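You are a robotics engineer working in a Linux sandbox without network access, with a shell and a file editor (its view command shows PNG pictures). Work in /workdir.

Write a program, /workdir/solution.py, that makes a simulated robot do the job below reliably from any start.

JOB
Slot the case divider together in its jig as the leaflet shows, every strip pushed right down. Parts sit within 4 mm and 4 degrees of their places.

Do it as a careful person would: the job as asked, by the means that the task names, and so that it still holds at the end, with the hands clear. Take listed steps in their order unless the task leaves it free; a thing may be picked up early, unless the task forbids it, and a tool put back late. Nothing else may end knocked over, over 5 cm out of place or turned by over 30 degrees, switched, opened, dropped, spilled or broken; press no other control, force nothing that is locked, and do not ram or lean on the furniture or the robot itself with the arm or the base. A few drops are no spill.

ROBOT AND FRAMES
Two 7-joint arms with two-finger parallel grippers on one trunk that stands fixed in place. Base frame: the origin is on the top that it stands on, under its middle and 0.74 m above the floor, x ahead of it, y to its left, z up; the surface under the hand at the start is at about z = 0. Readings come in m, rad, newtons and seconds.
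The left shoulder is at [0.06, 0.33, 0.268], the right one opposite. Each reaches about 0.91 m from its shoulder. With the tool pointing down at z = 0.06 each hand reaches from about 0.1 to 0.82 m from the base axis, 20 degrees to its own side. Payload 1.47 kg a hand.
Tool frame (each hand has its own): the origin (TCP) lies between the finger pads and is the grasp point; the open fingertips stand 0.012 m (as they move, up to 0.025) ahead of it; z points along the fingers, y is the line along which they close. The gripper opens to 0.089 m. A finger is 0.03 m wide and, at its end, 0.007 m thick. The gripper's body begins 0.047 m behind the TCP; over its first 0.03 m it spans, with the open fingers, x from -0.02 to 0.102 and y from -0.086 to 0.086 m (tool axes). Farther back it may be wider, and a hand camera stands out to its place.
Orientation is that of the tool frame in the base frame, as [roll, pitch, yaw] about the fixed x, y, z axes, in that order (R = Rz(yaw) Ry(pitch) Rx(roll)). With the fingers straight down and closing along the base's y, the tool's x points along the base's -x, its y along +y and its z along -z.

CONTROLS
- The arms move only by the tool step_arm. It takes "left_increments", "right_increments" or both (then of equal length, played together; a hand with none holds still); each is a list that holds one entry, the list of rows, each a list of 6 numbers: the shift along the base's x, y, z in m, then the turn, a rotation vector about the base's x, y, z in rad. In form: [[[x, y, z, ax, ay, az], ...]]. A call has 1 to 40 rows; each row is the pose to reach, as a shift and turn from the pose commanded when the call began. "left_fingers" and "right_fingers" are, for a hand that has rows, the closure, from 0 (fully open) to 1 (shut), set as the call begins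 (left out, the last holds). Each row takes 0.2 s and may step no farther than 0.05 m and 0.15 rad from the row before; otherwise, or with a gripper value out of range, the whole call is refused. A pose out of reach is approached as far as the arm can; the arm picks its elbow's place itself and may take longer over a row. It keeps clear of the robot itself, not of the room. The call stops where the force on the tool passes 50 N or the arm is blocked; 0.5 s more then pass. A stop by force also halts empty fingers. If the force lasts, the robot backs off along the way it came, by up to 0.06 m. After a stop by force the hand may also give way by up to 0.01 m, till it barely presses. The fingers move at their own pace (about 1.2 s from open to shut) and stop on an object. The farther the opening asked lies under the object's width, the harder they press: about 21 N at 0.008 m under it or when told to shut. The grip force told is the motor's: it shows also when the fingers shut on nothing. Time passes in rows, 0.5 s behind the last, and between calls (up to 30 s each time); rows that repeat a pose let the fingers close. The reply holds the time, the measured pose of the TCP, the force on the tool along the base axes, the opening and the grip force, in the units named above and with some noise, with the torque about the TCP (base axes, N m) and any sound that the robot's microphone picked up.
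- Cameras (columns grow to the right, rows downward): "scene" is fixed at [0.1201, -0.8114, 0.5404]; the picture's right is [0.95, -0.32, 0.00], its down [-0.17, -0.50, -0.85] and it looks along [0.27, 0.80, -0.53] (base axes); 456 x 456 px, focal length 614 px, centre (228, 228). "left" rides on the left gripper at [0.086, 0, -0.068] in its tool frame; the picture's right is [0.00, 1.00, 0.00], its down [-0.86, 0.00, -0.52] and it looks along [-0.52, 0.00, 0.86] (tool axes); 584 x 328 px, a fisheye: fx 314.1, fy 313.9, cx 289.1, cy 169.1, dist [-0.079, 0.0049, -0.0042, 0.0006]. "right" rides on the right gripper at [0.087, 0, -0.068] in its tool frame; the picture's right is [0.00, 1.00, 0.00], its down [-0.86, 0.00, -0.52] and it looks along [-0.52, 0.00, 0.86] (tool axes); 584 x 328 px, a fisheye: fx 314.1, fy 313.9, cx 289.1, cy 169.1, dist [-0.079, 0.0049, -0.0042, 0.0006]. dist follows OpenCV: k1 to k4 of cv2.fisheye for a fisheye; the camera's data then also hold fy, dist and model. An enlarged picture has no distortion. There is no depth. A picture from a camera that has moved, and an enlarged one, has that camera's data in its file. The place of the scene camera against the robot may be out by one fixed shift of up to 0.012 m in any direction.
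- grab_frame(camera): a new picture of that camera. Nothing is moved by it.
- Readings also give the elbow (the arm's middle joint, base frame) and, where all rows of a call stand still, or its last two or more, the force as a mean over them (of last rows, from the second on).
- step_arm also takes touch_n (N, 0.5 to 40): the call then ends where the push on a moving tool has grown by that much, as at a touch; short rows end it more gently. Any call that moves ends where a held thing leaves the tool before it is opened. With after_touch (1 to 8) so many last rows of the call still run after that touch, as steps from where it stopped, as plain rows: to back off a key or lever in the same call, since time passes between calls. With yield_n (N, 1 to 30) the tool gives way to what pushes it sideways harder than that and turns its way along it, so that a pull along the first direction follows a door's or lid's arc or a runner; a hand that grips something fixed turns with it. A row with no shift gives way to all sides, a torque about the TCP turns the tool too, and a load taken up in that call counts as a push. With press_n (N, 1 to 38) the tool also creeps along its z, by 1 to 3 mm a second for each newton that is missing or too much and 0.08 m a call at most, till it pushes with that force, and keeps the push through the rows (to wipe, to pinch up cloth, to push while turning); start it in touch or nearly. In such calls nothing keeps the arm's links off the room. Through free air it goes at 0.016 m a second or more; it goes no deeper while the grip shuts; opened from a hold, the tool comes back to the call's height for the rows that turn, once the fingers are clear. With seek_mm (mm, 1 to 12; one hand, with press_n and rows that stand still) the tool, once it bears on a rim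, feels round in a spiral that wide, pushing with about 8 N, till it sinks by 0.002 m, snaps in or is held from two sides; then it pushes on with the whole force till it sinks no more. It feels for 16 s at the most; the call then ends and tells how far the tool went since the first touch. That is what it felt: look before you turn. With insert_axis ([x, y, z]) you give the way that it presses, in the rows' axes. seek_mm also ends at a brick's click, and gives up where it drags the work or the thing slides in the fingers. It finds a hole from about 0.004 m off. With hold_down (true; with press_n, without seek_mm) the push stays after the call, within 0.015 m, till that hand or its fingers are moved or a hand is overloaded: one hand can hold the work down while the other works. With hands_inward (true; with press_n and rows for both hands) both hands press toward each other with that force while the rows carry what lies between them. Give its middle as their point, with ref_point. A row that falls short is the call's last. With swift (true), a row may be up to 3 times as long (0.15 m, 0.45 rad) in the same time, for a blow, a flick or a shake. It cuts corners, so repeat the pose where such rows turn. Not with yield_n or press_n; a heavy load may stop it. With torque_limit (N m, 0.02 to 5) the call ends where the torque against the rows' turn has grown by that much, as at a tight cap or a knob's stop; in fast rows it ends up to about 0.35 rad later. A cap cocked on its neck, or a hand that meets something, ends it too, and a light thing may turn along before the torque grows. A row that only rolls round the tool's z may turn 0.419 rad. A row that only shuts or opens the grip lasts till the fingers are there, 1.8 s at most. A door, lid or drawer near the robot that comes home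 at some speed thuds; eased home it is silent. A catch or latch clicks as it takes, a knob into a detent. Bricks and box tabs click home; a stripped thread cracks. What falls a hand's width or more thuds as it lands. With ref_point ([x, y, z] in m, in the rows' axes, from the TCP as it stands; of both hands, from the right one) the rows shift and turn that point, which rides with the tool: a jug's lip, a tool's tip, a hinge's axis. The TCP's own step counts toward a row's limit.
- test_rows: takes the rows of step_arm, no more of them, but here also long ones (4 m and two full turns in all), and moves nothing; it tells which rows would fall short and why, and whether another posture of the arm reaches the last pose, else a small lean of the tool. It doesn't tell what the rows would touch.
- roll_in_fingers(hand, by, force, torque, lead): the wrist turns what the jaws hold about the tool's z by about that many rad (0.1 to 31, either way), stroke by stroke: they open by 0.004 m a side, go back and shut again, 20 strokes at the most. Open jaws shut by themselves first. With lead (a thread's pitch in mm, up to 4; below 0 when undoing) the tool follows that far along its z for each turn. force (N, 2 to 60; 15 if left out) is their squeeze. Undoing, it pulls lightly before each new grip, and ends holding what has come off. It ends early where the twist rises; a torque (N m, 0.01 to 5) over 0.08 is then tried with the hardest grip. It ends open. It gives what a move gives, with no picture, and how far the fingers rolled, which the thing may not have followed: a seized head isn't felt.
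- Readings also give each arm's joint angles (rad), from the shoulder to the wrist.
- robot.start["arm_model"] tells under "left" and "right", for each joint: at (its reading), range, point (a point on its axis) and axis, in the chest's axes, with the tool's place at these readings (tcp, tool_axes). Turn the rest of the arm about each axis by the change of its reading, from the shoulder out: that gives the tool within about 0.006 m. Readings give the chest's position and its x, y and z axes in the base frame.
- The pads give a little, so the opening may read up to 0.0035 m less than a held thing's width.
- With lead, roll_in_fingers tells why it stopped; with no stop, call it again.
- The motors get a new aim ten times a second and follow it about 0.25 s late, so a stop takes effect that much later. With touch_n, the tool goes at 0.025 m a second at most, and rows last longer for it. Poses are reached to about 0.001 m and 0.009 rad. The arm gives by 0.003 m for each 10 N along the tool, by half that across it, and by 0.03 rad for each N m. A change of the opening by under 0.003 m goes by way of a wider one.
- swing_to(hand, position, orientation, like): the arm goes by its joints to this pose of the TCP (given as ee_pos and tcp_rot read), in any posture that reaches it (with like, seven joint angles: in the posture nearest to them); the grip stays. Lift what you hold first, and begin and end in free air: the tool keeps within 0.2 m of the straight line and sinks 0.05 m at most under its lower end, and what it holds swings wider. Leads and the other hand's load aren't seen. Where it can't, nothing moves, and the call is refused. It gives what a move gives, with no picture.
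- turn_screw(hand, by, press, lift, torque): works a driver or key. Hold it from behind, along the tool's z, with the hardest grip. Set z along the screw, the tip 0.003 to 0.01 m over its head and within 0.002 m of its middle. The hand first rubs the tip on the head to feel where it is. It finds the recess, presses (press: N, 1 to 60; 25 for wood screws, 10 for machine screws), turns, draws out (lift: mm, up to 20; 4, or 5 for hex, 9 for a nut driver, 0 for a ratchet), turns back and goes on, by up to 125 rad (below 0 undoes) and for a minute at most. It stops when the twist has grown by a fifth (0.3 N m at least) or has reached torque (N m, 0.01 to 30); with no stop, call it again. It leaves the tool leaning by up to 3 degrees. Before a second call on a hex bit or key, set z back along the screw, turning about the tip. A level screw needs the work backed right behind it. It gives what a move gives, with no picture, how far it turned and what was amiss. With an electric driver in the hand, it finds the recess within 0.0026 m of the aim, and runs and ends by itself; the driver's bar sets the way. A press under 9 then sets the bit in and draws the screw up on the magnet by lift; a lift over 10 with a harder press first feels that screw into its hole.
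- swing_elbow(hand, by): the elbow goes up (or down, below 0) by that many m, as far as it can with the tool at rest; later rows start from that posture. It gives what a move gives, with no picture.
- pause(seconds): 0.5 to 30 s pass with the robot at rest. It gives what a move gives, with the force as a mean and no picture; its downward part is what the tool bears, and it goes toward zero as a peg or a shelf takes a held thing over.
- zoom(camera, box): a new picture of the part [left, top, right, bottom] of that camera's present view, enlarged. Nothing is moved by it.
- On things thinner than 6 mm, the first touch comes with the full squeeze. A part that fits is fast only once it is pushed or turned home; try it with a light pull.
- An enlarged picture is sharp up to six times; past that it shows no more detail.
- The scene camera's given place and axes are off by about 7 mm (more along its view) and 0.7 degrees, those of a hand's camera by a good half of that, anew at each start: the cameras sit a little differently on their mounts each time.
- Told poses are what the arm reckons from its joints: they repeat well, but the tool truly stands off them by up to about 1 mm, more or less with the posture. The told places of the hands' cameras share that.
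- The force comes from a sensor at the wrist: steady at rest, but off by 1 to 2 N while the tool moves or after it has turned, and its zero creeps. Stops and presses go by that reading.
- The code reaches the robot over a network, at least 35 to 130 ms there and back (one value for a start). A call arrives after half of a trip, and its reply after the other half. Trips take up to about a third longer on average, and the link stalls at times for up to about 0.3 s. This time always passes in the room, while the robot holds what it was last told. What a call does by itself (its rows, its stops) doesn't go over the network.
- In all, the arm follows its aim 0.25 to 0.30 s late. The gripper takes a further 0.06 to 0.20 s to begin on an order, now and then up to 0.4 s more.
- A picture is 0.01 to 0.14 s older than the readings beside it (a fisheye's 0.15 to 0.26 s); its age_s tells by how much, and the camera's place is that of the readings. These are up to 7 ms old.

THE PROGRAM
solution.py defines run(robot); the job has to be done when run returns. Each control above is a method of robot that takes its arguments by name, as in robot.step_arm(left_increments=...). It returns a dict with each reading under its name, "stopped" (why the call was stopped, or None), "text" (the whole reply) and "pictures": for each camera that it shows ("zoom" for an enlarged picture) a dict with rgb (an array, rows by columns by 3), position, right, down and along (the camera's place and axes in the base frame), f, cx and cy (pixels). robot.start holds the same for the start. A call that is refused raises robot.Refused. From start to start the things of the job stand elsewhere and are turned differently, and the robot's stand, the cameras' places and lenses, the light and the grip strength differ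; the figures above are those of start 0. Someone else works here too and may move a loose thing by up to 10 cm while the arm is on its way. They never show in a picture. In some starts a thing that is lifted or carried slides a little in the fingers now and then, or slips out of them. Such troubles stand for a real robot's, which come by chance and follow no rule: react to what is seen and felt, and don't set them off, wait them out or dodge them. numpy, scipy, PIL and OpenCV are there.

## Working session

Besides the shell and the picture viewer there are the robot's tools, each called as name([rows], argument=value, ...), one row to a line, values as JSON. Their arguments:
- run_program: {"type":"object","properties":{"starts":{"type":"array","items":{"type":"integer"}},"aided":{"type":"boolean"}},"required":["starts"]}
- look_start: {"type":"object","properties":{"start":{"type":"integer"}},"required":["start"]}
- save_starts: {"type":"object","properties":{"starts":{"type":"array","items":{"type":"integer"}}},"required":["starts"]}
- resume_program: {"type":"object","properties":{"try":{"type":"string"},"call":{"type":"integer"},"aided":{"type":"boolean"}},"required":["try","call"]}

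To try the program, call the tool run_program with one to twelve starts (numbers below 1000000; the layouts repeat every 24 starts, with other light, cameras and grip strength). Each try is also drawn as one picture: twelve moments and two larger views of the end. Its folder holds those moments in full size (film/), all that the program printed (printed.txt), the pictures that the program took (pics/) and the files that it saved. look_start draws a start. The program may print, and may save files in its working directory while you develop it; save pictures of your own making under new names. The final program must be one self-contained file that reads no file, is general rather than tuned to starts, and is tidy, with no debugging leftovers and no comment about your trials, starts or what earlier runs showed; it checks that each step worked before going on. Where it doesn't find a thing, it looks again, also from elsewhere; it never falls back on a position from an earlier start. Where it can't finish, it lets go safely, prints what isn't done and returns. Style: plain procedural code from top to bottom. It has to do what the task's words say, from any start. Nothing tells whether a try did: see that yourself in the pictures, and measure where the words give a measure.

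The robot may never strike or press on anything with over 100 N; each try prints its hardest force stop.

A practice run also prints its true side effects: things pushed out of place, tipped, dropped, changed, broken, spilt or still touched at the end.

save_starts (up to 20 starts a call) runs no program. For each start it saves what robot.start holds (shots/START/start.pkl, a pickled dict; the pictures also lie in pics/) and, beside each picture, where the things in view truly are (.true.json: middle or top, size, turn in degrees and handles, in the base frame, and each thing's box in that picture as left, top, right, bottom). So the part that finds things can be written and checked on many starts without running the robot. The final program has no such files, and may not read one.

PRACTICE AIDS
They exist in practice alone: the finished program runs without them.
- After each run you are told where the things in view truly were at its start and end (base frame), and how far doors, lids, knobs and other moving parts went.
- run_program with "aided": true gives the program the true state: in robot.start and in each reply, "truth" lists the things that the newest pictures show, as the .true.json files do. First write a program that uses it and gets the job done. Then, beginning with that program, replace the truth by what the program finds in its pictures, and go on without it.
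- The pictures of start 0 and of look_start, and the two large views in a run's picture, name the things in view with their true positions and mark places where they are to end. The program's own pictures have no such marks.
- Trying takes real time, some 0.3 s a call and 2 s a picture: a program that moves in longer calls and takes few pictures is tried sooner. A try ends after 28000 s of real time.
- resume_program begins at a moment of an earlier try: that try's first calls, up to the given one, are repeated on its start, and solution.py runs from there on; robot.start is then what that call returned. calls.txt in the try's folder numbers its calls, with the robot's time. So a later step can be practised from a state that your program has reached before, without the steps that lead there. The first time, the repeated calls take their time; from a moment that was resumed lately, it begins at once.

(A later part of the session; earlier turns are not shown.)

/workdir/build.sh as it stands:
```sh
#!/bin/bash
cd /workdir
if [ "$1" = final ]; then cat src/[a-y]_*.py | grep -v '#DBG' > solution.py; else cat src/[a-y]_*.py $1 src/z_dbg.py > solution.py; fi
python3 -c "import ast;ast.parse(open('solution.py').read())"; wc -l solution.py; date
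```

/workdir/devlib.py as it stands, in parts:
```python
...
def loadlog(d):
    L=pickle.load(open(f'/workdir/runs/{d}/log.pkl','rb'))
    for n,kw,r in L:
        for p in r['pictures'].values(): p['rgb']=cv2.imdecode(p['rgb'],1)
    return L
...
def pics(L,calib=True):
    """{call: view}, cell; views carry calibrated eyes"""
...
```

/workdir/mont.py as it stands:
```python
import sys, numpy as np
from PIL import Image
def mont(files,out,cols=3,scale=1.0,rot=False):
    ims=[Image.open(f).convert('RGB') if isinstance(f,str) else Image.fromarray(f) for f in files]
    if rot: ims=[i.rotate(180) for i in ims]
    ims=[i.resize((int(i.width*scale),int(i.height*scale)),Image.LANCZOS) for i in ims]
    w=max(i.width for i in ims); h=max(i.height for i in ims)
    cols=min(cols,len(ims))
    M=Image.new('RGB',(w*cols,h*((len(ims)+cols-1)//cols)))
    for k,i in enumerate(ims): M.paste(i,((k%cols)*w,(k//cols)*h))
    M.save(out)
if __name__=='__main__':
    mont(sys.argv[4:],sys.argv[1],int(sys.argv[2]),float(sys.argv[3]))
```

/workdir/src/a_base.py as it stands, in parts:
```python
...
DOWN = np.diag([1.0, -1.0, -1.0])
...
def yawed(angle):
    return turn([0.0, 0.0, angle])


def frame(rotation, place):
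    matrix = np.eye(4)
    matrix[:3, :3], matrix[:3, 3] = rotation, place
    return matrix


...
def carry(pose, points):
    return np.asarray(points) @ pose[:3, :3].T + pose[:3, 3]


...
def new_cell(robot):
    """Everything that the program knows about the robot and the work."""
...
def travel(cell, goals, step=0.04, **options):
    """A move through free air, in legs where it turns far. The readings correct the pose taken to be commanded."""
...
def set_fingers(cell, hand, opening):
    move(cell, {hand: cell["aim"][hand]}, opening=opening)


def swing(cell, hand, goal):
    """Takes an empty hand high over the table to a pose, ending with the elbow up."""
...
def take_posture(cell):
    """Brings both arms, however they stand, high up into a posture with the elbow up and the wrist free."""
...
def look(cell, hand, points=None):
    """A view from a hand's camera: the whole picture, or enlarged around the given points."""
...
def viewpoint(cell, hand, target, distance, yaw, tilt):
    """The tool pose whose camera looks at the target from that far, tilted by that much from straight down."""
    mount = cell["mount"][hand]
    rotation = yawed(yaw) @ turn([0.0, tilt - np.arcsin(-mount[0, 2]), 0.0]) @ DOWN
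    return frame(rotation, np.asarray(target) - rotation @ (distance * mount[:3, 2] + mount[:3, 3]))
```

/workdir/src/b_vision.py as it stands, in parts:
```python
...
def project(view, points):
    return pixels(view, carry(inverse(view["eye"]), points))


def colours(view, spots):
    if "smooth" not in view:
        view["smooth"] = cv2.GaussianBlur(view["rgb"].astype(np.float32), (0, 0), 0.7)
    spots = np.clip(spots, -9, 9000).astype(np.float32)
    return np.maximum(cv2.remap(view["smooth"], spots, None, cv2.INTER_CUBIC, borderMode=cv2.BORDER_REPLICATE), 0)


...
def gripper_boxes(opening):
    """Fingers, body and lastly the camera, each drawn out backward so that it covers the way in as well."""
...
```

```bash
cd /workdir && cat > lg.py <<'E'
import sys,re
d,a,b=sys.argv[1],int(sys.argv[2]),int(sys.argv[3]); pat=sys.argv[4] if len(sys.argv)>4 else ''
n=0
for l in open(f'/workdir/runs/{d}/log.txt'):
    m=re.match(r'\[(\d+)\]',l)
    if m and a<=int(m.group(1))<=b and re.search(pat,l):
        l=re.sub(r'stops so far: \d+, the hardest at \d+ N','',l)
        l=re.sub(r'stopped in row (\d+) \(\w+ hand\): the force on the tool changed.*',r'TOUCH',l)
        l=re.sub(r'\s+',' ',l.replace(',','').replace('None','').replace('. step','').replace('0.','.').replace('[ ','['))
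        print(l[:170]); n+=1
        if n>=70: print('...'); break
E
python3 lg.py 017_start12 0 300 'MEASURE|HOME|PRESS|INJECT|JIG|left the|thud'; python3 lg.py 017_start12 261 276; python3 - <<'E'
from devlib import *
L=loadlog('017_start12')
last=None
for i,(n,kw,r) in enumerate(L[:300]):
    if n=='zoom' and i>150:
        s=sorted([(t['name'][0],*np.round(np.array(t['centre'])*1000).astype(int).tolist(),t['tilt']) for t in r['truth'] if 'divider strip' in t['name'] and abs(t['centre'][1]+0.05)<0.12 and t['centre'][2]<0.12])
        if s!=last and len(s)>2: print(i,s); last=s
E
```

```text
[11] right JIG [.3589 -.0505] .0003579959523140857 [.0011 .0021 -.0013] .7150900900900901 
[28] left JIG [.3594 -.0507] .0001970823452767116 [.0009 .001 -.0011] .7668918918918919 
[43] MEASURE .840782122905028 [-.0008 -. .0073 . -.0053 . ] 
[53] HOME 3 .0010077298950005448 [-. .0027] 
[63] PRESS [-.001 -.0003] 
[75] MEASURE .8603351955307262 [-.0013 . -.0004 . -.0052 . ] 
[81] HOME 0 .0005239268350986925 [. .] 
[91] PRESS [-.0007 -.0004] 
[103] MEASURE .8715083798882681 [-.0014 -. -.0008 . .0011 . ] 
[117] MEASURE .8435754189944135 [-.0002 -. -.0003 . .0037 -. ] 
[126] MEASURE .8240223463687151 [.0003 -. .0019 . .0048 . ] 
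[133] HOME 0 .001790914841891894 [. .] 
[143] PRESS [-.0005 -.0005] 
[156] INJECT 3 .17 .022 
[184] MEASURE .797945205479452 [.0011 . -.0019 -. -.006 . ] 
[192] MEASURE .8356164383561644 [-.0002 . .0004 -. .0042 . ] 
[198] HOME 0 .0014703843347681211 [. .] 
[208] PRESS [-.0008 -.0005] 
[219] INJECT 4 .32 .021 
[259] MEASURE .7945205479452054 [.0015 . -.0022 -. .0021 -. ] 
[266] MEASURE .8184931506849316 [.0009 . -.0041 -. -.0342 . ] 
[273] MEASURE .7945205479452054 [.0016 . -.0046 -. -.0403 . ] 
[280] MEASURE .815068493150685 [.0017 . -.0038 -. -.0373 -. ] 
[261] r 514.1 [.469 -.0208 .1671] F [.4 .3 -.1] T [-.01 .04 -.01] gap .0028 
[262] r 516.1 [.4691 -.0204 .1455] F [1.5 .1 .5] T [.04 -.01 -.01] gap .0028 
[263] r 518.5 [.4717 -.0208 .1186] F [1.1 .1 -.3] T [-.02 -.18 -.02] gap .0028 TOUCH 
[264] r 52.4 [.4718 -.0204 .189] F [-.1 .2 .0] T [-.04 -.03 -.01] gap .0028 
[265] l 522.8 [.3602 .1655 .3278] F [.3 .4 .2] T [-.04 .04 -.03] gap .0888 
[265] r 522.8 [.4691 -.0203 .1879] F [-.1 -.1 .2] T [.01 -.03 -.01] gap .0028 
[266] MEASURE .8184931506849316 [.0009 . -.0041 -. -.0342 . ] 
[266] truth [.358 -.02 .166] .0 2 [.121 .21] mine-truth mm [.1 .2 .7] 
[267] l 525.4 [.3404 .2999 .3402] F [.0 .0 -.1] T [-.01 .01 .0] gap .0888 
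[267] r 525.4 [.4688 -.0203 .1869] F [.1 -.1 .2] T [.01 .01 .0] gap .0028 
[268] r 527.4 [.4695 -.0204 .1677] F [.0 .1 -.1] T [-.02 .0 .01] gap .0028 
[269] r 529.5 [.4692 -.0206 .1455] F [.0 .0 -.2] T [.02 -.01 -.02] gap .0028 
[270] r 531.8 [.4712 -.0204 .1186] F [1.0 .0 -.3] T [-.06 -.16 .01] gap .0028 TOUCH 
[271] r 533.5 [.4705 -.0202 .1878] F [-.2 .2 -.3] T [-.03 -.03 .0] gap .0028 
[272] l 535.9 [.3601 .1649 .3272] F [.1 .3 .1] T [-.05 .01 -.01] gap .0888 
[272] r 535.9 [.4693 -.0206 .1875] F [-.2 .3 -.4] T [-.04 -.04 .0] gap .0028 
[273] MEASURE .7945205479452054 [.0016 . -.0046 -. -.0403 . ] 
[273] truth [.358 -.02 .166] .0 2 [.121 .211] mine-truth mm [.9 -.4 1.2] 
[274] l 538.6 [.3404 .3003 .3406] F [.0 .1 -.2] T [-.02 .0 .0] gap .0888 
[274] r 538.6 [.4678 -.0206 .1873] F [.0 .0 -.1] T [.0 -.02 .0] gap .0028 
[275] r 54.6 [.4685 -.0205 .1672] F [.0 .1 -.1] T [-.02 -.01 .0] gap .0028 
[276] r 542.7 [.4679 -.0202 .1452] F [.1 .0 .2] T [.03 .01 -.02] gap .0028 
151 [('l', 300, -51, 52, 0), ('l', 360, -51, 52, 0), ('l', 420, -49, 52, 0)]
163 [('l', 301, -50, 52, 2), ('l', 360, -51, 52, 0), ('l', 420, -49, 52, 0)]
184 [('l', 300, -50, 52, 0), ('l', 360, -51, 52, 0), ('l', 420, -49, 52, 0)]
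192 [('l', 300, -50, 52, 0), ('l', 360, -50, 52, 0), ('l', 420, -50, 52, 0)]
212 [('l', 300, -49, 52, 0), ('l', 360, -49, 52, 0), ('l', 420, -50, 52, 0), ('s', 359, 40, 52, 0)]
226 [('l', 300, -49, 52, 0), ('l', 360, -49, 52, 0), ('l', 420, -49, 52, 0), ('s', 359, 41, 52, 1)]
259 [('l', 301, -49, 55, 2), ('l', 361, -50, 65, 5), ('l', 420, -49, 56, 2), ('s', 360, 40, 56, 3)]
266 [('l', 300, -50, 55, 1), ('l', 360, -50, 65, 5), ('l', 420, -50, 55, 1), ('s', 360, 40, 56, 3)]
273 [('l', 300, -50, 55, 1), ('l', 359, -50, 66, 5), ('l', 420, -50, 55, 1), ('s', 360, 40, 57, 3)]
280 [('l', 300, -50, 55, 1), ('l', 360, -51, 66, 5), ('l', 421, -50, 55, 1), ('s', 360, 39, 57, 3)]
291 [('l', 301, -50, 55, 2), ('l', 360, -51, 65, 5), ('l', 421, -50, 55, 1), ('s', 360, 39, 57, 3), ('s', 361, -19, 95, 5)]
```

```bash
cd /workdir && python3 lg.py 017_start6 218 224; python3 lg.py 017_start6 243 248; python3 lg.py 017_start6 269 273; python3 lg.py 017_start6 414 417; python3 lg.py 017_start12 252 256; python3 - <<'E'
from devlib import *
L=loadlog('017_start6'); print(L[272][2]['text'][-400:], L[272][1])
P,_=pics(L,False)
mont([P[k]['rgb'] for k in P if 253<=k<=262][:3],'t1.png',3,0.8)
E
```

```text
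[218] r 438.5 [.1835 -.2399 .2399] F [.1 .2 -.1] T [-.03 .01 -.02] gap .0888 
[219] r 446.1 [.1839 -.2395 .0819] F [-.2 .2 .3] T [-.01 -.02 .01] gap .0888 
[220] r 449.3 [.187 -.2592 .0359] F [.1 .5 -.2] T [-.08 .02 -.02] gap .0888 
[221] r 451.5 [.1883 -.2609 .0319] F [-.2 -.3 .8] T [.03 .04 .01] gap .0888 TOUCH 
[222] r 452.4 [.1884 -.2599 .034] F [.0 -.1 .1] T [.02 .01 -.01] gap .0888 
[223] r 453.8 [.1885 -.2581 .0356] F [.1 .9 3.6] T [.12 -.03 .02] gap .0676 
[224] r 456.1 [.1839 -.2402 .0798] F [-.1 .0 .0] T [.0 -.03 .01] gap .0672 
[243] r 498.8 [.2465 -.2637 .0775] F [-.3 .3 .3] T [-.03 -.03 .0] gap .0828 
[244] r 501.7 [.2495 -.2658 .0273] F [-.2 -.2 -.1] T [.02 -.03 .0] gap .0828 
[245] r 503.2 [.2499 -.2655 .0257] F [.5 -.3 .4] T [-.02 .03 .02] gap .0832 TOUCH 
[246] r 504.1 [.25 -.2656 .0281] F [-.1 .1 -.2] T [-.01 -.02 -.01] gap .0828 
[247] r 506.1 [.2504 -.2675 .0309] F [-1.8 -5.1 6.9] T [-.4 .14 -.04] gap .0636 
[248] r 508.4 [.2475 -.2639 .0781] F [-.2 .3 -.3] T [-.04 -.04 .0] gap .062 
[269] r 56.4 [.2784 -.2392 .1098] F [-.1 .2 .0] T [-.04 -.01 .0] gap .0 
[270] r 563.3 [.2784 -.2494 .0609] F [-.3 .1 .0] T [.0 -.04 .01] gap .0 
[271] r 565.2 [.2789 -.2515 .0521] F [-.1 -.1 -.2] T [.01 -.02 .01] gap .0 TOUCH 
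[272] r 567.9 [.2504 -.2535 .0465] F [1.8 1.3 2.7] T [.04 -.03 .01] gap .0 
[273] r 57.2 [.2481 -.2448 .0945] F [-.1 .0 .0] T [.0 -.01 .0] gap .0 
[273] DUMP short [.2792 -.2573 .0231] 
[414] r 918.7 [.231 -.2459 .0556] F [-.1 .2 -.3] T [-.05 -.02 .0] gap .0 
[415] r 921.3 [.2326 -.2533 .0432] F [.0 .1 .7] T [.01 -.02 .0] gap .0 TOUCH 
[416] r 926.0 [.1737 -.2609 .0394] F [1.6 1.4 2.9] T [.01 -.05 .01] gap .0 
[417] r 928.0 [.1698 -.2369 .0825] F [-.1 .0 .1] T [.01 -.01 .0] gap .0 
[417] Not done with 3 of 7 strips put in: a short strip does not go into its place 
[252] r 498.1 [.4783 -.2118 .051] F [-.2 .0 -.3] T [-.02 -.02 .02] gap .0297 
[253] r 499.6 [.4799 -.2162 .0565] F [-1.1 -7.0 11.6] T [-.85 .15 .02] gap .0064 
[254] r 501.6 [.4783 -.1957 .0952] F [.2 -11.5 2.0] T [.1 .16 .66] gap .0039 
[255] r 503.5 [.4785 -.1879 .1829] F [.1 .1 -.7] T [-.04 .0 .0] gap .0028 
[256] . swin l 506.2 [.3398 .2999 .3397] F [.1 .2 .0] T [-.03 .01 .0] gap .0888 
, 0.066]
right_wrist_force: [1.8, 1.3, 2.7]
right_torque: [0.04, -0.03, 0.01]
right_finger_gap: 0.0
right_grip_force: 22.6
right_joint angles: [0.105, -0.557, 0.597, 3.093, 0.213, 0.642, 0.367]
right_elbow: [-0.0601, -0.313, 0.54]
right joints allow a turn about the tool's z of: [0.0, -4.363]
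chest position: [-0.0001, -0.0002, 0.2679]
chest axes: [[1.0, 0.0, 0.0], [0.0, 1.0, 0.0], [0.0, 0.0, 1.0]] {'press_n': 4, 'right_increments': [[[-0.002994028891840148, -0.00018918508087704123, 0.0, 0.0, 0.0, 0.0], [-0.005988057783680296, -0.00037837016175408246, 0.0, 0.0, 0.0, 0.0], [-0.008982086675520442, -0.0005675552426311236, 0.0, 0.0, 0.0, 0.0], [-0.011976115567360592, -0.0007567403235081649, 0.0, 0.0, 0.0, 0.0], [-0.014970144459200738, -0.0009459254043852061, 0.0, 0.0, 0.0, 0.0], [-0.017964173351040884, -0.0011351104852622472, 0.0, 0.0, 0.0, 0.0], [-0.02095820224288103, -0.0013242955661392885, 0.0, 0.0, 0.0, 0.0], [-0.023952231134721183, -0.0015134806470163298, 0.0, 0.0, 0.0, 0.0], [-0.02694626002656133, -0.0017026657278933711, 0.0, 0.0, 0.0, 0.0], [-0.029940288918401475, -0.0018918508087704122, 0.0, 0.0, 0.0, 0.0]]]}
```

View /workdir/t1.png

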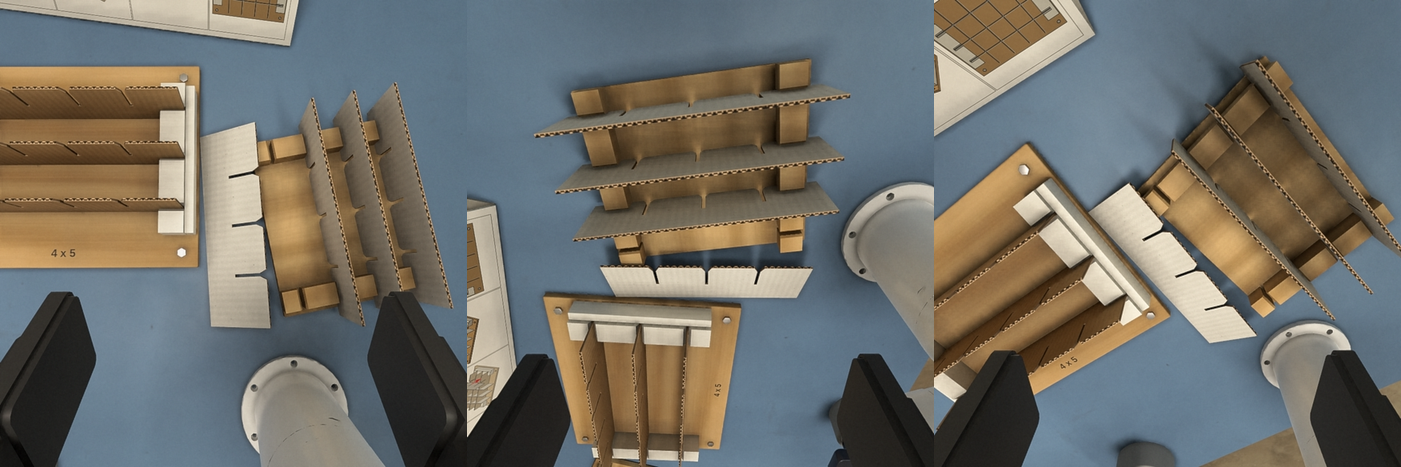

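```bash
cd /workdir && cat > g1.py <<'E'


def run(robot):
    cell = new_cell(robot)
    take_posture(cell)
    P = frame(yawed(np.pi / 2) @ DOWN, [0.36, 0.1, 0.24])
    swing(cell, "left", P)
    mid = carry(P, [0, 0, -0.05])
    swing(cell, "right", viewpoint(cell, "right", mid, 0.3, np.pi / 2, np.pi / 2))
    for w in (0.0, 0.03, 0.089):
        set_fingers(cell, "left", w)
        look(cell, "right", carry(P, [[0, -0.11, -0.17], [0, 0.11, 0.04]]))
    P = frame(DOWN, [0.36, 0.1, 0.24])
    travel(cell, {"left": P}, opening=0.0, rest=3)
    look(cell, "right", carry(P, [[-0.1, 0, -0.17], [0.13, 0, 0.04]]))
E
./build.sh g1.py
```

```text
1360 solution.py
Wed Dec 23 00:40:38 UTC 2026
```

run_program(starts=[0], aided=true)

```text
start 0: the program ran to its end; ended at 22 s after 13 calls; force stops 0; side effects: none; picture: runs/018_start0/film.png
truly, at the start (base frame, m): long divider strip middle [0.422, 0.282, 0.052], turned 8.0 degrees; long divider strip middle [0.428, 0.238, 0.052], turned 8.0 degrees; long divider strip middle [0.434, 0.193, 0.052], turned 8.0 degrees; short divider strip middle [0.355, -0.266, 0.052], turned 2.0 degrees; short divider strip middle [0.357, -0.311, 0.052], turned 2.0 degrees; short divider strip middle [0.358, -0.356, 0.052], turned 2.0 degrees; short divider strip middle [0.36, -0.401, 0.052], turned 2.0 degrees; long strip stand middle [0.428, 0.238, 0.018], turned -82.0 degrees; leaflet middle [0.66, -0.066, 0.133], turned -93.0 degrees; short strip stand middle [0.357, -0.333, 0.018], turned -88.0 degrees
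truly, at the end (base frame, m): long divider strip middle [0.422, 0.282, 0.052], turned 8.0 degrees; long divider strip middle [0.428, 0.238, 0.052], turned 8.0 degrees; long divider strip middle [0.434, 0.193, 0.052], turned 8.0 degrees; short divider strip middle [0.355, -0.266, 0.052], turned 2.0 degrees; short divider strip middle [0.357, -0.311, 0.052], turned 2.0 degrees; short divider strip middle [0.358, -0.356, 0.052], turned 2.0 degrees; short divider strip middle [0.36, -0.401, 0.052], turned 2.0 degrees; long strip stand middle [0.428, 0.238, 0.018], turned -82.0 degrees; short strip stand middle [0.357, -0.333, 0.018], turned -88.0 degrees; leaflet middle [0.66, -0.066, 0.133], turned -93.0 degrees
```

```bash
cd /workdir && cat > t9.py <<'E'
from devlib import *
L=loadlog('018_start0'); P,_=pics(L,False); out=[]
for n,v in enumerate(P.values()):
    T,w=v['hands'][0]; ax=1 if n<3 else 0
    us=np.arange(-0.10,0.12,0.0005); zs=np.arange(-0.17,0.04,0.0005)
    pts=np.zeros((len(zs),len(us),3)); pts[...,ax]=us[None]; pts[...,2]=zs[:,None]
    im=np.uint8(255*np.clip(colours(v,project(v,carry(T,pts)))/255,0,1)**0.6).copy()
    for lo,hi in gripper_boxes(w):
        cv2.rectangle(im,(int((lo[ax]+0.1)/0.0005),-5),(int((hi[ax]+0.1)/0.0005),int((hi[2]+0.17)/0.0005)),(255,0,0),1)
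    for k in range(0,440,20): im[-6:,k]=255; im[min(k,419),:6]=255
    out.append(im)
mont(out,'t1.png',4,1)
E
python3 t9.py
```

```text
(no output)
```

View /workdir/t1.png

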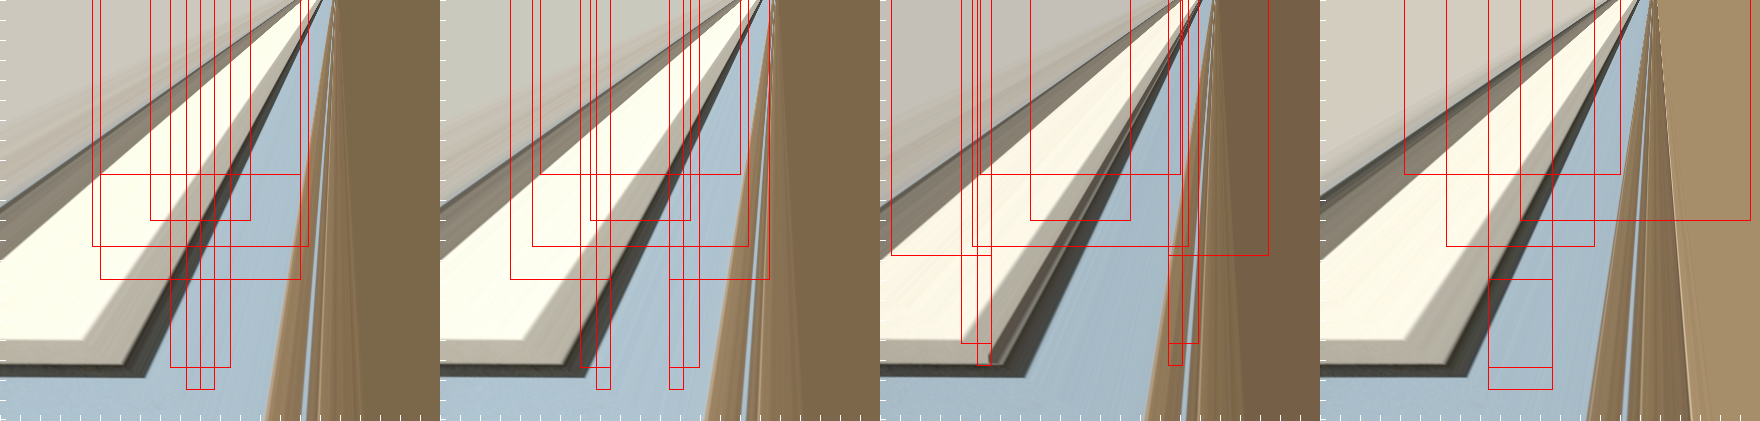

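```bash
cd /workdir && python3 lg.py 018_start0 3 7; sed -i 's/viewpoint(cell, "right", mid, 0.3, np.pi \/ 2, np.pi \/ 2))/viewpoint(cell, "right", mid - [0, 0, 0.07], 0.27, np.pi \/ 2, 1.25))/' g1.py; ./build.sh g1.py
```

```text
[3] . swin r 9.8 [.3402 -.3796 .36] F [.3 .5 .1] T [-.05 .01 -.01] gap .0887 
[4] . swin l 12.4 [.3602 .1 .2402] F [.4 -.3 -.1] T [.08 .02 .05] gap .0887 
[4] REFUSED swing_to it found no way there; nothing moved 
[5] l 14.4 [.36 .0998 .2401] F [.2 -.4 -.2] T [.08 .01 .04] gap .0 
[7] l 15.9 [.3601 .0998 .24] F [.0 -.2 .0] T [.07 -.02 .04] gap .0299 
1360 solution.py
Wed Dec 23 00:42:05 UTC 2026
```

```bash
cd /workdir && sed -i 's/0.36, 0.1, 0.24/0.38, 0.12, 0.3/; s/swing(cell, "right", viewpoint(cell, "right", mid - \[0, 0, 0.07\], 0.27, np.pi \/ 2, 1.25))/travel(cell, {"right": viewpoint(cell, "right", mid - [0, 0, 0.05], 0.28, np.pi \/ 2, 1.38)})/' g1.py; ./build.sh g1.py; sed -i 's/018_/019_/' t9.py
```

```text
1360 solution.py
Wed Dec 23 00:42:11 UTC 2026
```

run_program(starts=[0], aided=true)

```text
start 0: the program ran to its end; ended at 25 s after 13 calls; force stops 0; side effects: none; picture: runs/019_start0/film.png
truly, at the start (base frame, m): long divider strip middle [0.422, 0.282, 0.052], turned 8.0 degrees; long divider strip middle [0.428, 0.238, 0.052], turned 8.0 degrees; long divider strip middle [0.434, 0.193, 0.052], turned 8.0 degrees; short divider strip middle [0.355, -0.266, 0.052], turned 2.0 degrees; short divider strip middle [0.357, -0.311, 0.052], turned 2.0 degrees; short divider strip middle [0.358, -0.356, 0.052], turned 2.0 degrees; short divider strip middle [0.36, -0.401, 0.052], turned 2.0 degrees; long strip stand middle [0.428, 0.238, 0.018], turned -82.0 degrees; leaflet middle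 [0.66, -0.066, 0.133], turned -93.0 degrees; short strip stand middle [0.357, -0.333, 0.018], turned -88.0 degrees
truly, at the end (base frame, m): long divider strip middle [0.422, 0.282, 0.052], turned 8.0 degrees; long divider strip middle [0.428, 0.238, 0.052], turned 8.0 degrees; long divider strip middle [0.434, 0.193, 0.052], turned 8.0 degrees; short divider strip middle [0.355, -0.266, 0.052], turned 2.0 degrees; short divider strip middle [0.357, -0.311, 0.052], turned 2.0 degrees; short divider strip middle [0.358, -0.356, 0.052], turned 2.0 degrees; short divider strip middle [0.36, -0.401, 0.052], turned 2.0 degrees; long strip stand middle [0.428, 0.238, 0.018], turned -82.0 degrees; leaflet middle [0.66, -0.066, 0.133], turned -93.0 degrees
```

```bash
cd /workdir && python3 t9.py
```

```text
(no output)
```

View /workdir/t1.png

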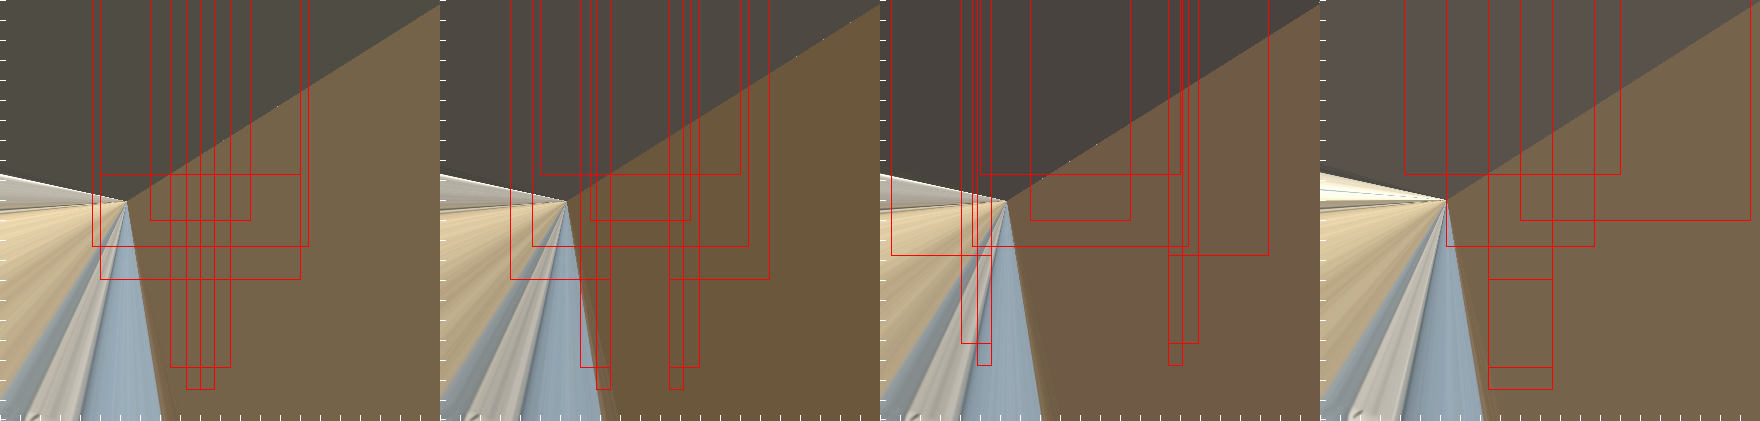

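```bash
cd /workdir && sed -i 's/0.28, np.pi \/ 2, 1.38/0.28, -np.pi \/ 2, 1.38/' g1.py; ./build.sh g1.py; sed -i 's/019_/020_/' t9.py
```

```text
1360 solution.py
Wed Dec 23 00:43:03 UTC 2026
```

run_program(starts=[0], aided=true)

```text
start 0: the program ran to its end; ended at 26 s after 13 calls; force stops 0; side effects: none; picture: runs/020_start0/film.png
truly, at the start (base frame, m): long divider strip middle [0.422, 0.282, 0.052], turned 8.0 degrees; long divider strip middle [0.428, 0.238, 0.052], turned 8.0 degrees; long divider strip middle [0.434, 0.193, 0.052], turned 8.0 degrees; short divider strip middle [0.355, -0.266, 0.052], turned 2.0 degrees; short divider strip middle [0.357, -0.311, 0.052], turned 2.0 degrees; short divider strip middle [0.358, -0.356, 0.052], turned 2.0 degrees; short divider strip middle [0.36, -0.401, 0.052], turned 2.0 degrees; long strip stand middle [0.428, 0.238, 0.018], turned -82.0 degrees; leaflet middle [0.66, -0.066, 0.133], turned -93.0 degrees; short strip stand middle [0.357, -0.333, 0.018], turned -88.0 degrees
truly, at the end (base frame, m): long divider strip middle [0.422, 0.282, 0.052], turned 8.0 degrees; long divider strip middle [0.428, 0.238, 0.052], turned 8.0 degrees; long divider strip middle [0.434, 0.193, 0.052], turned 8.0 degrees; short divider strip middle [0.355, -0.266, 0.052], turned 2.0 degrees; short divider strip middle [0.357, -0.311, 0.052], turned 2.0 degrees; short divider strip middle [0.358, -0.356, 0.052], turned 2.0 degrees; short divider strip middle [0.36, -0.401, 0.052], turned 2.0 degrees; long strip stand middle [0.428, 0.238, 0.018], turned -82.0 degrees; leaflet middle [0.66, -0.066, 0.133], turned -93.0 degrees
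```

```bash
cd /workdir && python3 t9.py
```

```text
(no output)
```

View /workdir/t1.png

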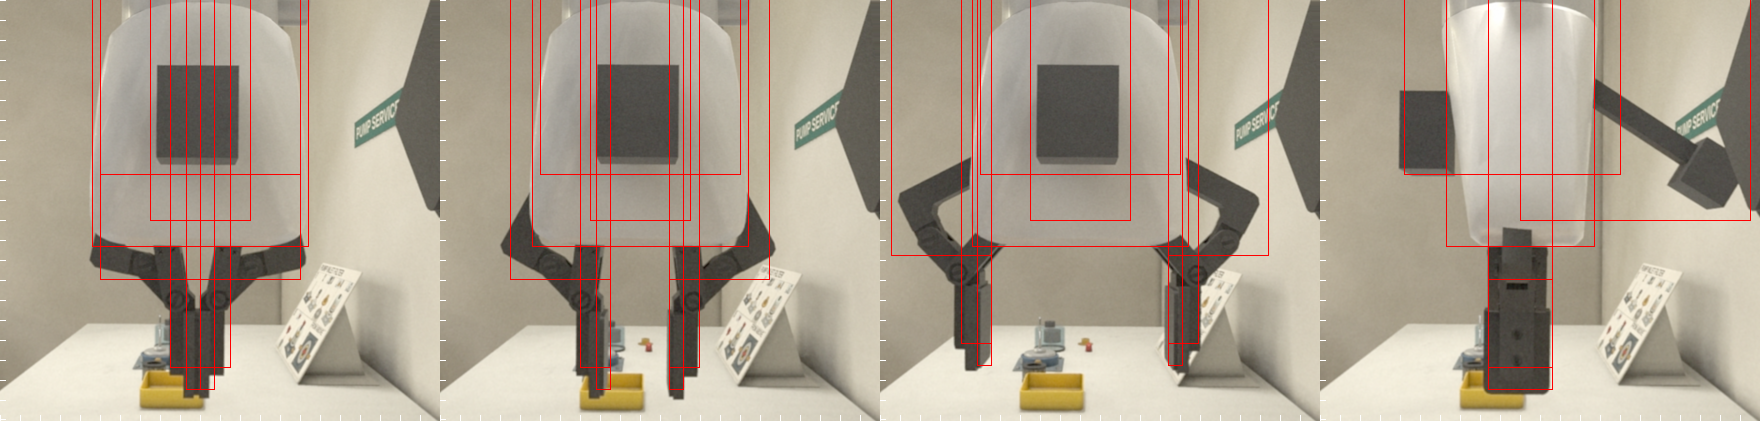

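```bash
cd /workdir && wc -l src/*.py && cat src/a_base.py src/d_room.py
```

```text
  264 src/a_base.py
  211 src/b_vision.py
  283 src/c_strips.py
   52 src/d_room.py
  219 src/m_main.py
  190 src/r_recover.py
   72 src/x_run.py
   54 src/z_dbg.py
 1345 total
"""Slots the case divider together in its jig.

The left hand stands the three long strips in the jig's rails, slots up. The right hand then pushes the four
short strips down across them, from left to right. Poses are 4 x 4 matrices in the base frame. A strip's own
frame lies in the middle of its top edge, with x along the strip and z up.
"""
from itertools import combinations, product

import cv2
import numpy as np
from scipy.ndimage import uniform_filter1d
from scipy.spatial.transform import Rotation

# The strips.
PITCH, THICK, HEIGHT, FLUTE = 0.06, 0.003, 0.08, 0.00775
SLOT, SLOT_MOUTH, SLOT_LEAD, SLOT_DEPTH = 0.0019, 0.0059, 0.008, 0.041
LONG = {"name": "long", "hand": "left", "half": 0.15, "slots": (-0.09, -0.03, 0.03, 0.09), "grip_at": 0.0,
        "count": 3, "stand": 0.08}
SHORT = {"name": "short", "hand": "right", "half": 0.12, "slots": (-0.06, 0.0, 0.06), "grip_at": 0.03,
         "count": 4, "stand": 0.11}
STAND_PITCH, STAND_BAR, STAND_Z = 0.045, (0.006, 0.031), 0.036

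# The jig, as half widths and heights about the middle of its foot.
BOARD_X, BOARD_Y, BOARD_Z = 0.1297, 0.1647, 0.012
RAIL_X, RAIL_IN, RAIL_OUT, RAIL_Z = 0.0901, 0.1219, 0.151, 0.045
WALL_OUT, WALL_Z = 0.162, 0.0385
GROOVE, GROOVE_MOUTH, GROOVE_Z = 0.00185, 0.00485, 0.0407
TOP_Z = BOARD_Z + HEIGHT

# The hands. They work with their cameras outward, which keeps the wrists in the middle of their range.
SIDE = {"left": 1, "right": -1}
OTHER = {"left": "right", "right": "left"}
DOWN = np.diag([1.0, -1.0, -1.0])
FULL_GAP, PINCH_GAP, TIP, GRIP_DEPTH, CARRY_LIFT, SWING_Z = 0.089, 0.03, 0.0246, 0.012, 0.11, 0.24


class Unfinished(Exception):
    """The job cannot go on."""


# ---------------------------------------------------------------- geometry

def turn(vector):
    return Rotation.from_rotvec(vector).as_matrix()


def turn_of(matrix):
    return Rotation.from_matrix(matrix).as_rotvec()


def yawed(angle):
    return turn([0.0, 0.0, angle])


def frame(rotation, place):
    matrix = np.eye(4)
    matrix[:3, :3], matrix[:3, 3] = rotation, place
    return matrix


def inverse(pose):
    return np.linalg.inv(pose)


def carry(pose, points):
    return np.asarray(points) @ pose[:3, :3].T + pose[:3, 3]


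def nudge(values):
    return frame(turn(values[3:6]), values[:3])


def shifted(pose, shift):
    return frame(pose[:3, :3], pose[:3, 3] + shift)


def raised(pose, height):
    return shifted(pose, [0.0, 0.0, height])


def backed(pose, distance):
    return shifted(pose, -distance * pose[:3, 2])


def centre(strip):
    return carry(strip, [0.0, 0.0, -HEIGHT / 2])


def both_ways(strip):
    """A strip is the same when turned end for end."""
    return strip, strip @ frame(yawed(np.pi), np.zeros(3))


def heading(pose):
    return np.arctan2(pose[1, 0], pose[0, 0])


def span(start, end):
    """The shift and the turn, in base axes, that lead from one pose to another."""
    return np.r_[end[:3, 3] - start[:3, 3], turn_of(end[:3, :3] @ start[:3, :3].T)]


def stepped(pose, row):
    return frame(turn(row[3:]) @ pose[:3, :3], pose[:3, 3] + row[:3])


def close(first, second, distance, angle):
    difference = span(first, second)
    return np.linalg.norm(difference[:3]) < distance and np.linalg.norm(difference[3:]) < angle


def ring(middle, radius):
    angles = np.arange(8) * np.pi / 4
    return middle + radius * np.c_[np.cos(angles), np.sin(angles), np.zeros(8)]


# ---------------------------------------------------------------- the robot

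def tool(cell, hand):
    now = cell["now"]
    return frame(Rotation.from_euler("xyz", now[hand + "_tcp_rot"]).as_matrix(), now[hand + "_ee_pos"])


def wrench(cell, hand):
    return np.r_[cell["now"][hand + "_wrist_force"], cell["now"][hand + "_torque"]]


def gap(cell, hand):
    return cell["now"][hand + "_finger_gap"]


def new_cell(robot):
    """Everything that the program knows about the robot and the work."""
    cell = {"robot": robot, "now": robot.start, "aim": {}, "lens": {}, "mount": {}, "jig": {}, "shoulder": {},
            "hold": None, "last_seen": None, "tried": [], "placed": [], "stand": {},
            "stock": {"long": [], "short": []}}
    for hand in SIDE:
        lens = cell["lens"][hand] = robot.start["pictures"][hand]
        axes = Rotation.from_matrix(np.array([lens["right"], lens["down"], lens["along"]]).T).as_matrix()
        cell["aim"][hand] = tool(cell, hand)
        cell["shoulder"][hand] = np.add(robot.start["chest position"], robot.start["arm_model"][hand]["point"][0])
        cell["mount"][hand] = inverse(tool(cell, hand)) @ frame(axes, lens["position"])
    return cell


def move(cell, goals, step=0.04, opening=None, rest=0, **options):
    """Takes the hands straight to their goals, easing in and out. Tells whether they got there."""
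    spans = {hand: span(cell["aim"][hand], goal) for hand, goal in goals.items()}
    length = max(max(np.linalg.norm(s[:3]), np.linalg.norm(s[3:]) / 3) for s in spans.values())
    count = int(np.clip(np.ceil(length / step), 1, 36 - rest))
    pace = np.r_[1 / 3, 2 / 3, np.ones(count - 2), 2 / 3, 1 / 3] if count > 2 and step > 0.01 else np.ones(count)
    shares = np.r_[np.cumsum(pace) / pace.sum(), np.ones(rest)]
    for hand in goals:
        options[hand + "_increments"] = [np.outer(shares, spans[hand]).tolist()]
        if opening is not None:
            options[hand + "_fingers"] = float(np.clip(1 - opening / FULL_GAP, 0, 1))
    now = cell["now"] = cell["robot"].step_arm(**options)
    arrived = not now["stopped"] and "out of reach" not in now["text"]
    for hand, goal in goals.items():
        cell["aim"][hand] = goal if arrived and close(goal, tool(cell, hand), 0.012, 0.06) else tool(cell, hand)
    return arrived


def bearing(cell, hand, pose):
    """The direction from the shoulder to the wrist."""
    x, y, _ = carry(pose, [0.0, 0.0, -0.2]) - cell["shoulder"][hand]
    return np.arctan2(y, x)


def lean_and_twist(cell, hand, pose):
    """A tool's turn as a lean from straight down and a twist, counted the way round that the wrist can go."""
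    axis = np.cross([0.0, 0.0, -1.0], pose[:3, 2])
    lean = axis / (np.linalg.norm(axis) + 1e-9) * np.arccos(np.clip(-pose[2, 2], -1, 1))
    ahead = bearing(cell, hand, pose)
    return np.r_[lean, ahead + heading(yawed(-ahead) @ turn(-lean) @ pose[:3, :3])]


def waypoints(cell, hand, goal, legs):
    """Poses on the way to a goal. A hand that holds a strip turns about the strip's centre."""
    hold = cell["hold"]
    pivot = centre(hold["pose"]) if hold and hold["hand"] == hand else np.zeros(3)
    first, last = (np.r_[carry(pose, pivot), lean_and_twist(cell, hand, pose)] for pose in (cell["aim"][hand], goal))
    return [frame(turn(stop[3:6]) @ yawed(stop[6]) @ DOWN, stop[:3]) @ frame(np.eye(3), -pivot)
            for stop in np.linspace(first, last, legs + 1)[1:]]


def travel(cell, goals, step=0.04, **options):
    """A move through free air, in legs where it turns far. The readings correct the pose taken to be commanded."""
    turns = [lean_and_twist(cell, hand, goals[hand]) - lean_and_twist(cell, hand, cell["aim"][hand]) for hand in goals]
    legs = 1 + int(np.linalg.norm(turns, axis=1).max() / 1.8)
    for stops in zip(*(waypoints(cell, hand, goal, legs) for hand, goal in goals.items())):
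        if not move(cell, dict(zip(goals, stops)), step, **options):
            return False
    for hand in goals:
        aim, here = cell["aim"][hand], tool(cell, hand)
        cell["aim"][hand] = stepped(aim, 0.3 * span(aim, here)) if close(aim, here, 0.002, 0.02) else here
    return True


def rise(cell, hand, height):
    aim = cell["aim"][hand]
    return aim[2, 3] > height - 0.005 or travel(cell, {hand: raised(aim, height - aim[2, 3])}, 0.025)


def set_fingers(cell, hand, opening):
    move(cell, {hand: cell["aim"][hand]}, opening=opening)


def swing(cell, hand, goal):
    """Takes an empty hand high over the table to a pose, ending with the elbow up."""
    rise(cell, hand, SWING_Z)
    angles = Rotation.from_matrix(goal[:3, :3]).as_euler("xyz")
    like = [float(-SIDE[hand] * bearing(cell, hand, goal)), -0.5, 0.0, 2.1, 0.0, 1.5, 0.0]
    try:
        cell["now"] = cell["robot"].swing_to(hand=hand, position=goal[:3, 3].tolist(), orientation=angles.tolist(),
                                             like=like)
    except cell["robot"].Refused:
        return False
    cell["aim"][hand] = tool(cell, hand)
    return close(goal, tool(cell, hand), 0.01, 0.05)


def parked(hand, aside=0.38):
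    return frame(DOWN, [0.34, aside * SIDE[hand], 0.36])


def take_posture(cell):
    """Brings both arms, however they stand, high up into a posture with the elbow up and the wrist free."""
    move(cell, {hand: frame(tool(cell, hand)[:3, :3], [0.37, 0.34 * SIDE[hand], 0.38]) for hand in SIDE},
         opening=FULL_GAP)
    for hand in SIDE:
        offsets = ([0.0, 0.0, 0.0], [0.06, 0.0, 0.06], [0.04, 0.08 * SIDE[hand], 0.06], [0.1, 0.0, 0.14])
        if not any(swing(cell, hand, shifted(parked(hand), offset)) for offset in offsets):
            raise Unfinished(f"the {hand} arm cannot take its working posture")


def pixels(lens, rays):
    flat = rays[..., :2] / np.maximum(rays[..., 2:], 1e-6)
    if lens.get("model") == "fisheye":
        radius = np.linalg.norm(flat, axis=-1, keepdims=True) + 1e-9
        angle = np.arctan(radius)
        flat = flat / radius * angle * np.polyval([*lens["dist"][::-1], 1.0], angle ** 2)
    return flat * [lens["f"], lens.get("fy", lens["f"])] + [lens["cx"] - 0.5, lens["cy"] - 0.5]


def look(cell, hand, points=None):
    """A view from a hand's camera: the whole picture, or enlarged around the given points."""
    lens, eye = cell["lens"][hand], tool(cell, hand) @ cell["mount"][hand]
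    if points is None:
        picture = cell["robot"].grab_frame(camera=hand)["pictures"][hand]
    else:
        size = np.array(lens["rgb"].shape[1::-1])
        spots = pixels(lens, carry(inverse(eye), points))
        low = np.clip(spots.min(0) - 8, 0, size - 40)
        high = np.clip(spots.max(0) + 8, low + 40, size)
        picture = cell["robot"].zoom(camera=hand, box=[int(v) for v in (*low, *high)])["pictures"]["zoom"]
    return dict(picture, eye=eye, hands=[(tool(cell, h), gap(cell, h)) for h in SIDE])


def viewpoint(cell, hand, target, distance, yaw, tilt):
    """The tool pose whose camera looks at the target from that far, tilted by that much from straight down."""
    mount = cell["mount"][hand]
    rotation = yawed(yaw) @ turn([0.0, tilt - np.arcsin(-mount[0, 2]), 0.0]) @ DOWN
    return frame(rotation, np.asarray(target) - rotation @ (distance * mount[:3, 2] + mount[:3, 3]))


# ---------------------------------------------------------------- what is known to stand on the table

def strip_solid(pose, kind):
    return pose, np.array([box([-kind["half"], -THICK / 2, -HEIGHT], [kind["half"], THICK / 2, 0.0])])


def stand_solid(strip, kind, place):
    """The stand in which an upright strip has the given place, counted from the jig's side."""
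    length, width = kind["stand"], kind["count"] * STAND_PITCH / 2
    aside = SIDE[kind["hand"]] * np.sign(strip[1, 1]) * (width - (place + 0.5) * STAND_PITCH)
    bars = [box([side * (length - STAND_BAR[0]), -width, 0.0], [side * (length - STAND_BAR[1]), width, STAND_Z])
            for side in (1, -1)]
    return (strip @ frame(np.eye(3), [0.0, aside, -TOP_Z]),
            np.array(bars + [box([-length, -width, 0.0], [length, width, BOARD_Z])]))


def known_solids(cell, hand):
    strips = [(cell["jig"][hand] @ spot, kind) for kind, spot in cell["placed"]]
    strips += [(pose, kind) for kind in (LONG, SHORT) for pose in cell["stock"][kind["name"]]]
    return [(cell["jig"][hand], JIG["boxes"]), *cell["stand"].values()] + [strip_solid(*strip) for strip in strips]


def solid_points(solids):
    """Points that fill the solids more closely than a fingertip is thick."""
    clouds = []
    for pose, boxes in solids:
        for low, high in boxes:
            axes = [np.linspace(a, b, int((b - a) / 0.008) + 2) for a, b in zip(low, high)]
            clouds.append(carry(pose, np.stack(np.meshgrid(*axes), -1).reshape(-1, 3)))
    return np.vstack(clouds)


def hand_room(pose, opening, points):
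    """How much room a hand has from the points and from the table."""
    boxes = gripper_boxes(opening)
    lowest = pose[2, 3] + (boxes * pose[2, :3]).min(1).sum(1).min()
    local = carry(inverse(pose), points)
    near = ((local > boxes.min((0, 1)) - 0.01) & (local < boxes.max((0, 1)) + 0.01)).all(1)
    return min(lowest, clearance(points[near], [(pose, boxes)]).min(initial=0.01))


def near_leaflet(cell, hand, pose):
    """Whether a hand reaches into the space where the leaflet may lean back behind the jig."""
    x, _, z = carry(inverse(cell["jig"][hand]) @ pose, gripper_boxes(FULL_GAP).reshape(-1, 3)).T
    return (x - 0.7 * z).max() > BOARD_X + 0.03


def place_for(cell, hand, spot):
    """A strip's place in the jig, the way round that suits the hand."""
    return max(both_ways(cell["jig"][hand] @ spot), key=lambda place: place[0, 0] - SIDE[hand] * place[1, 0])
```

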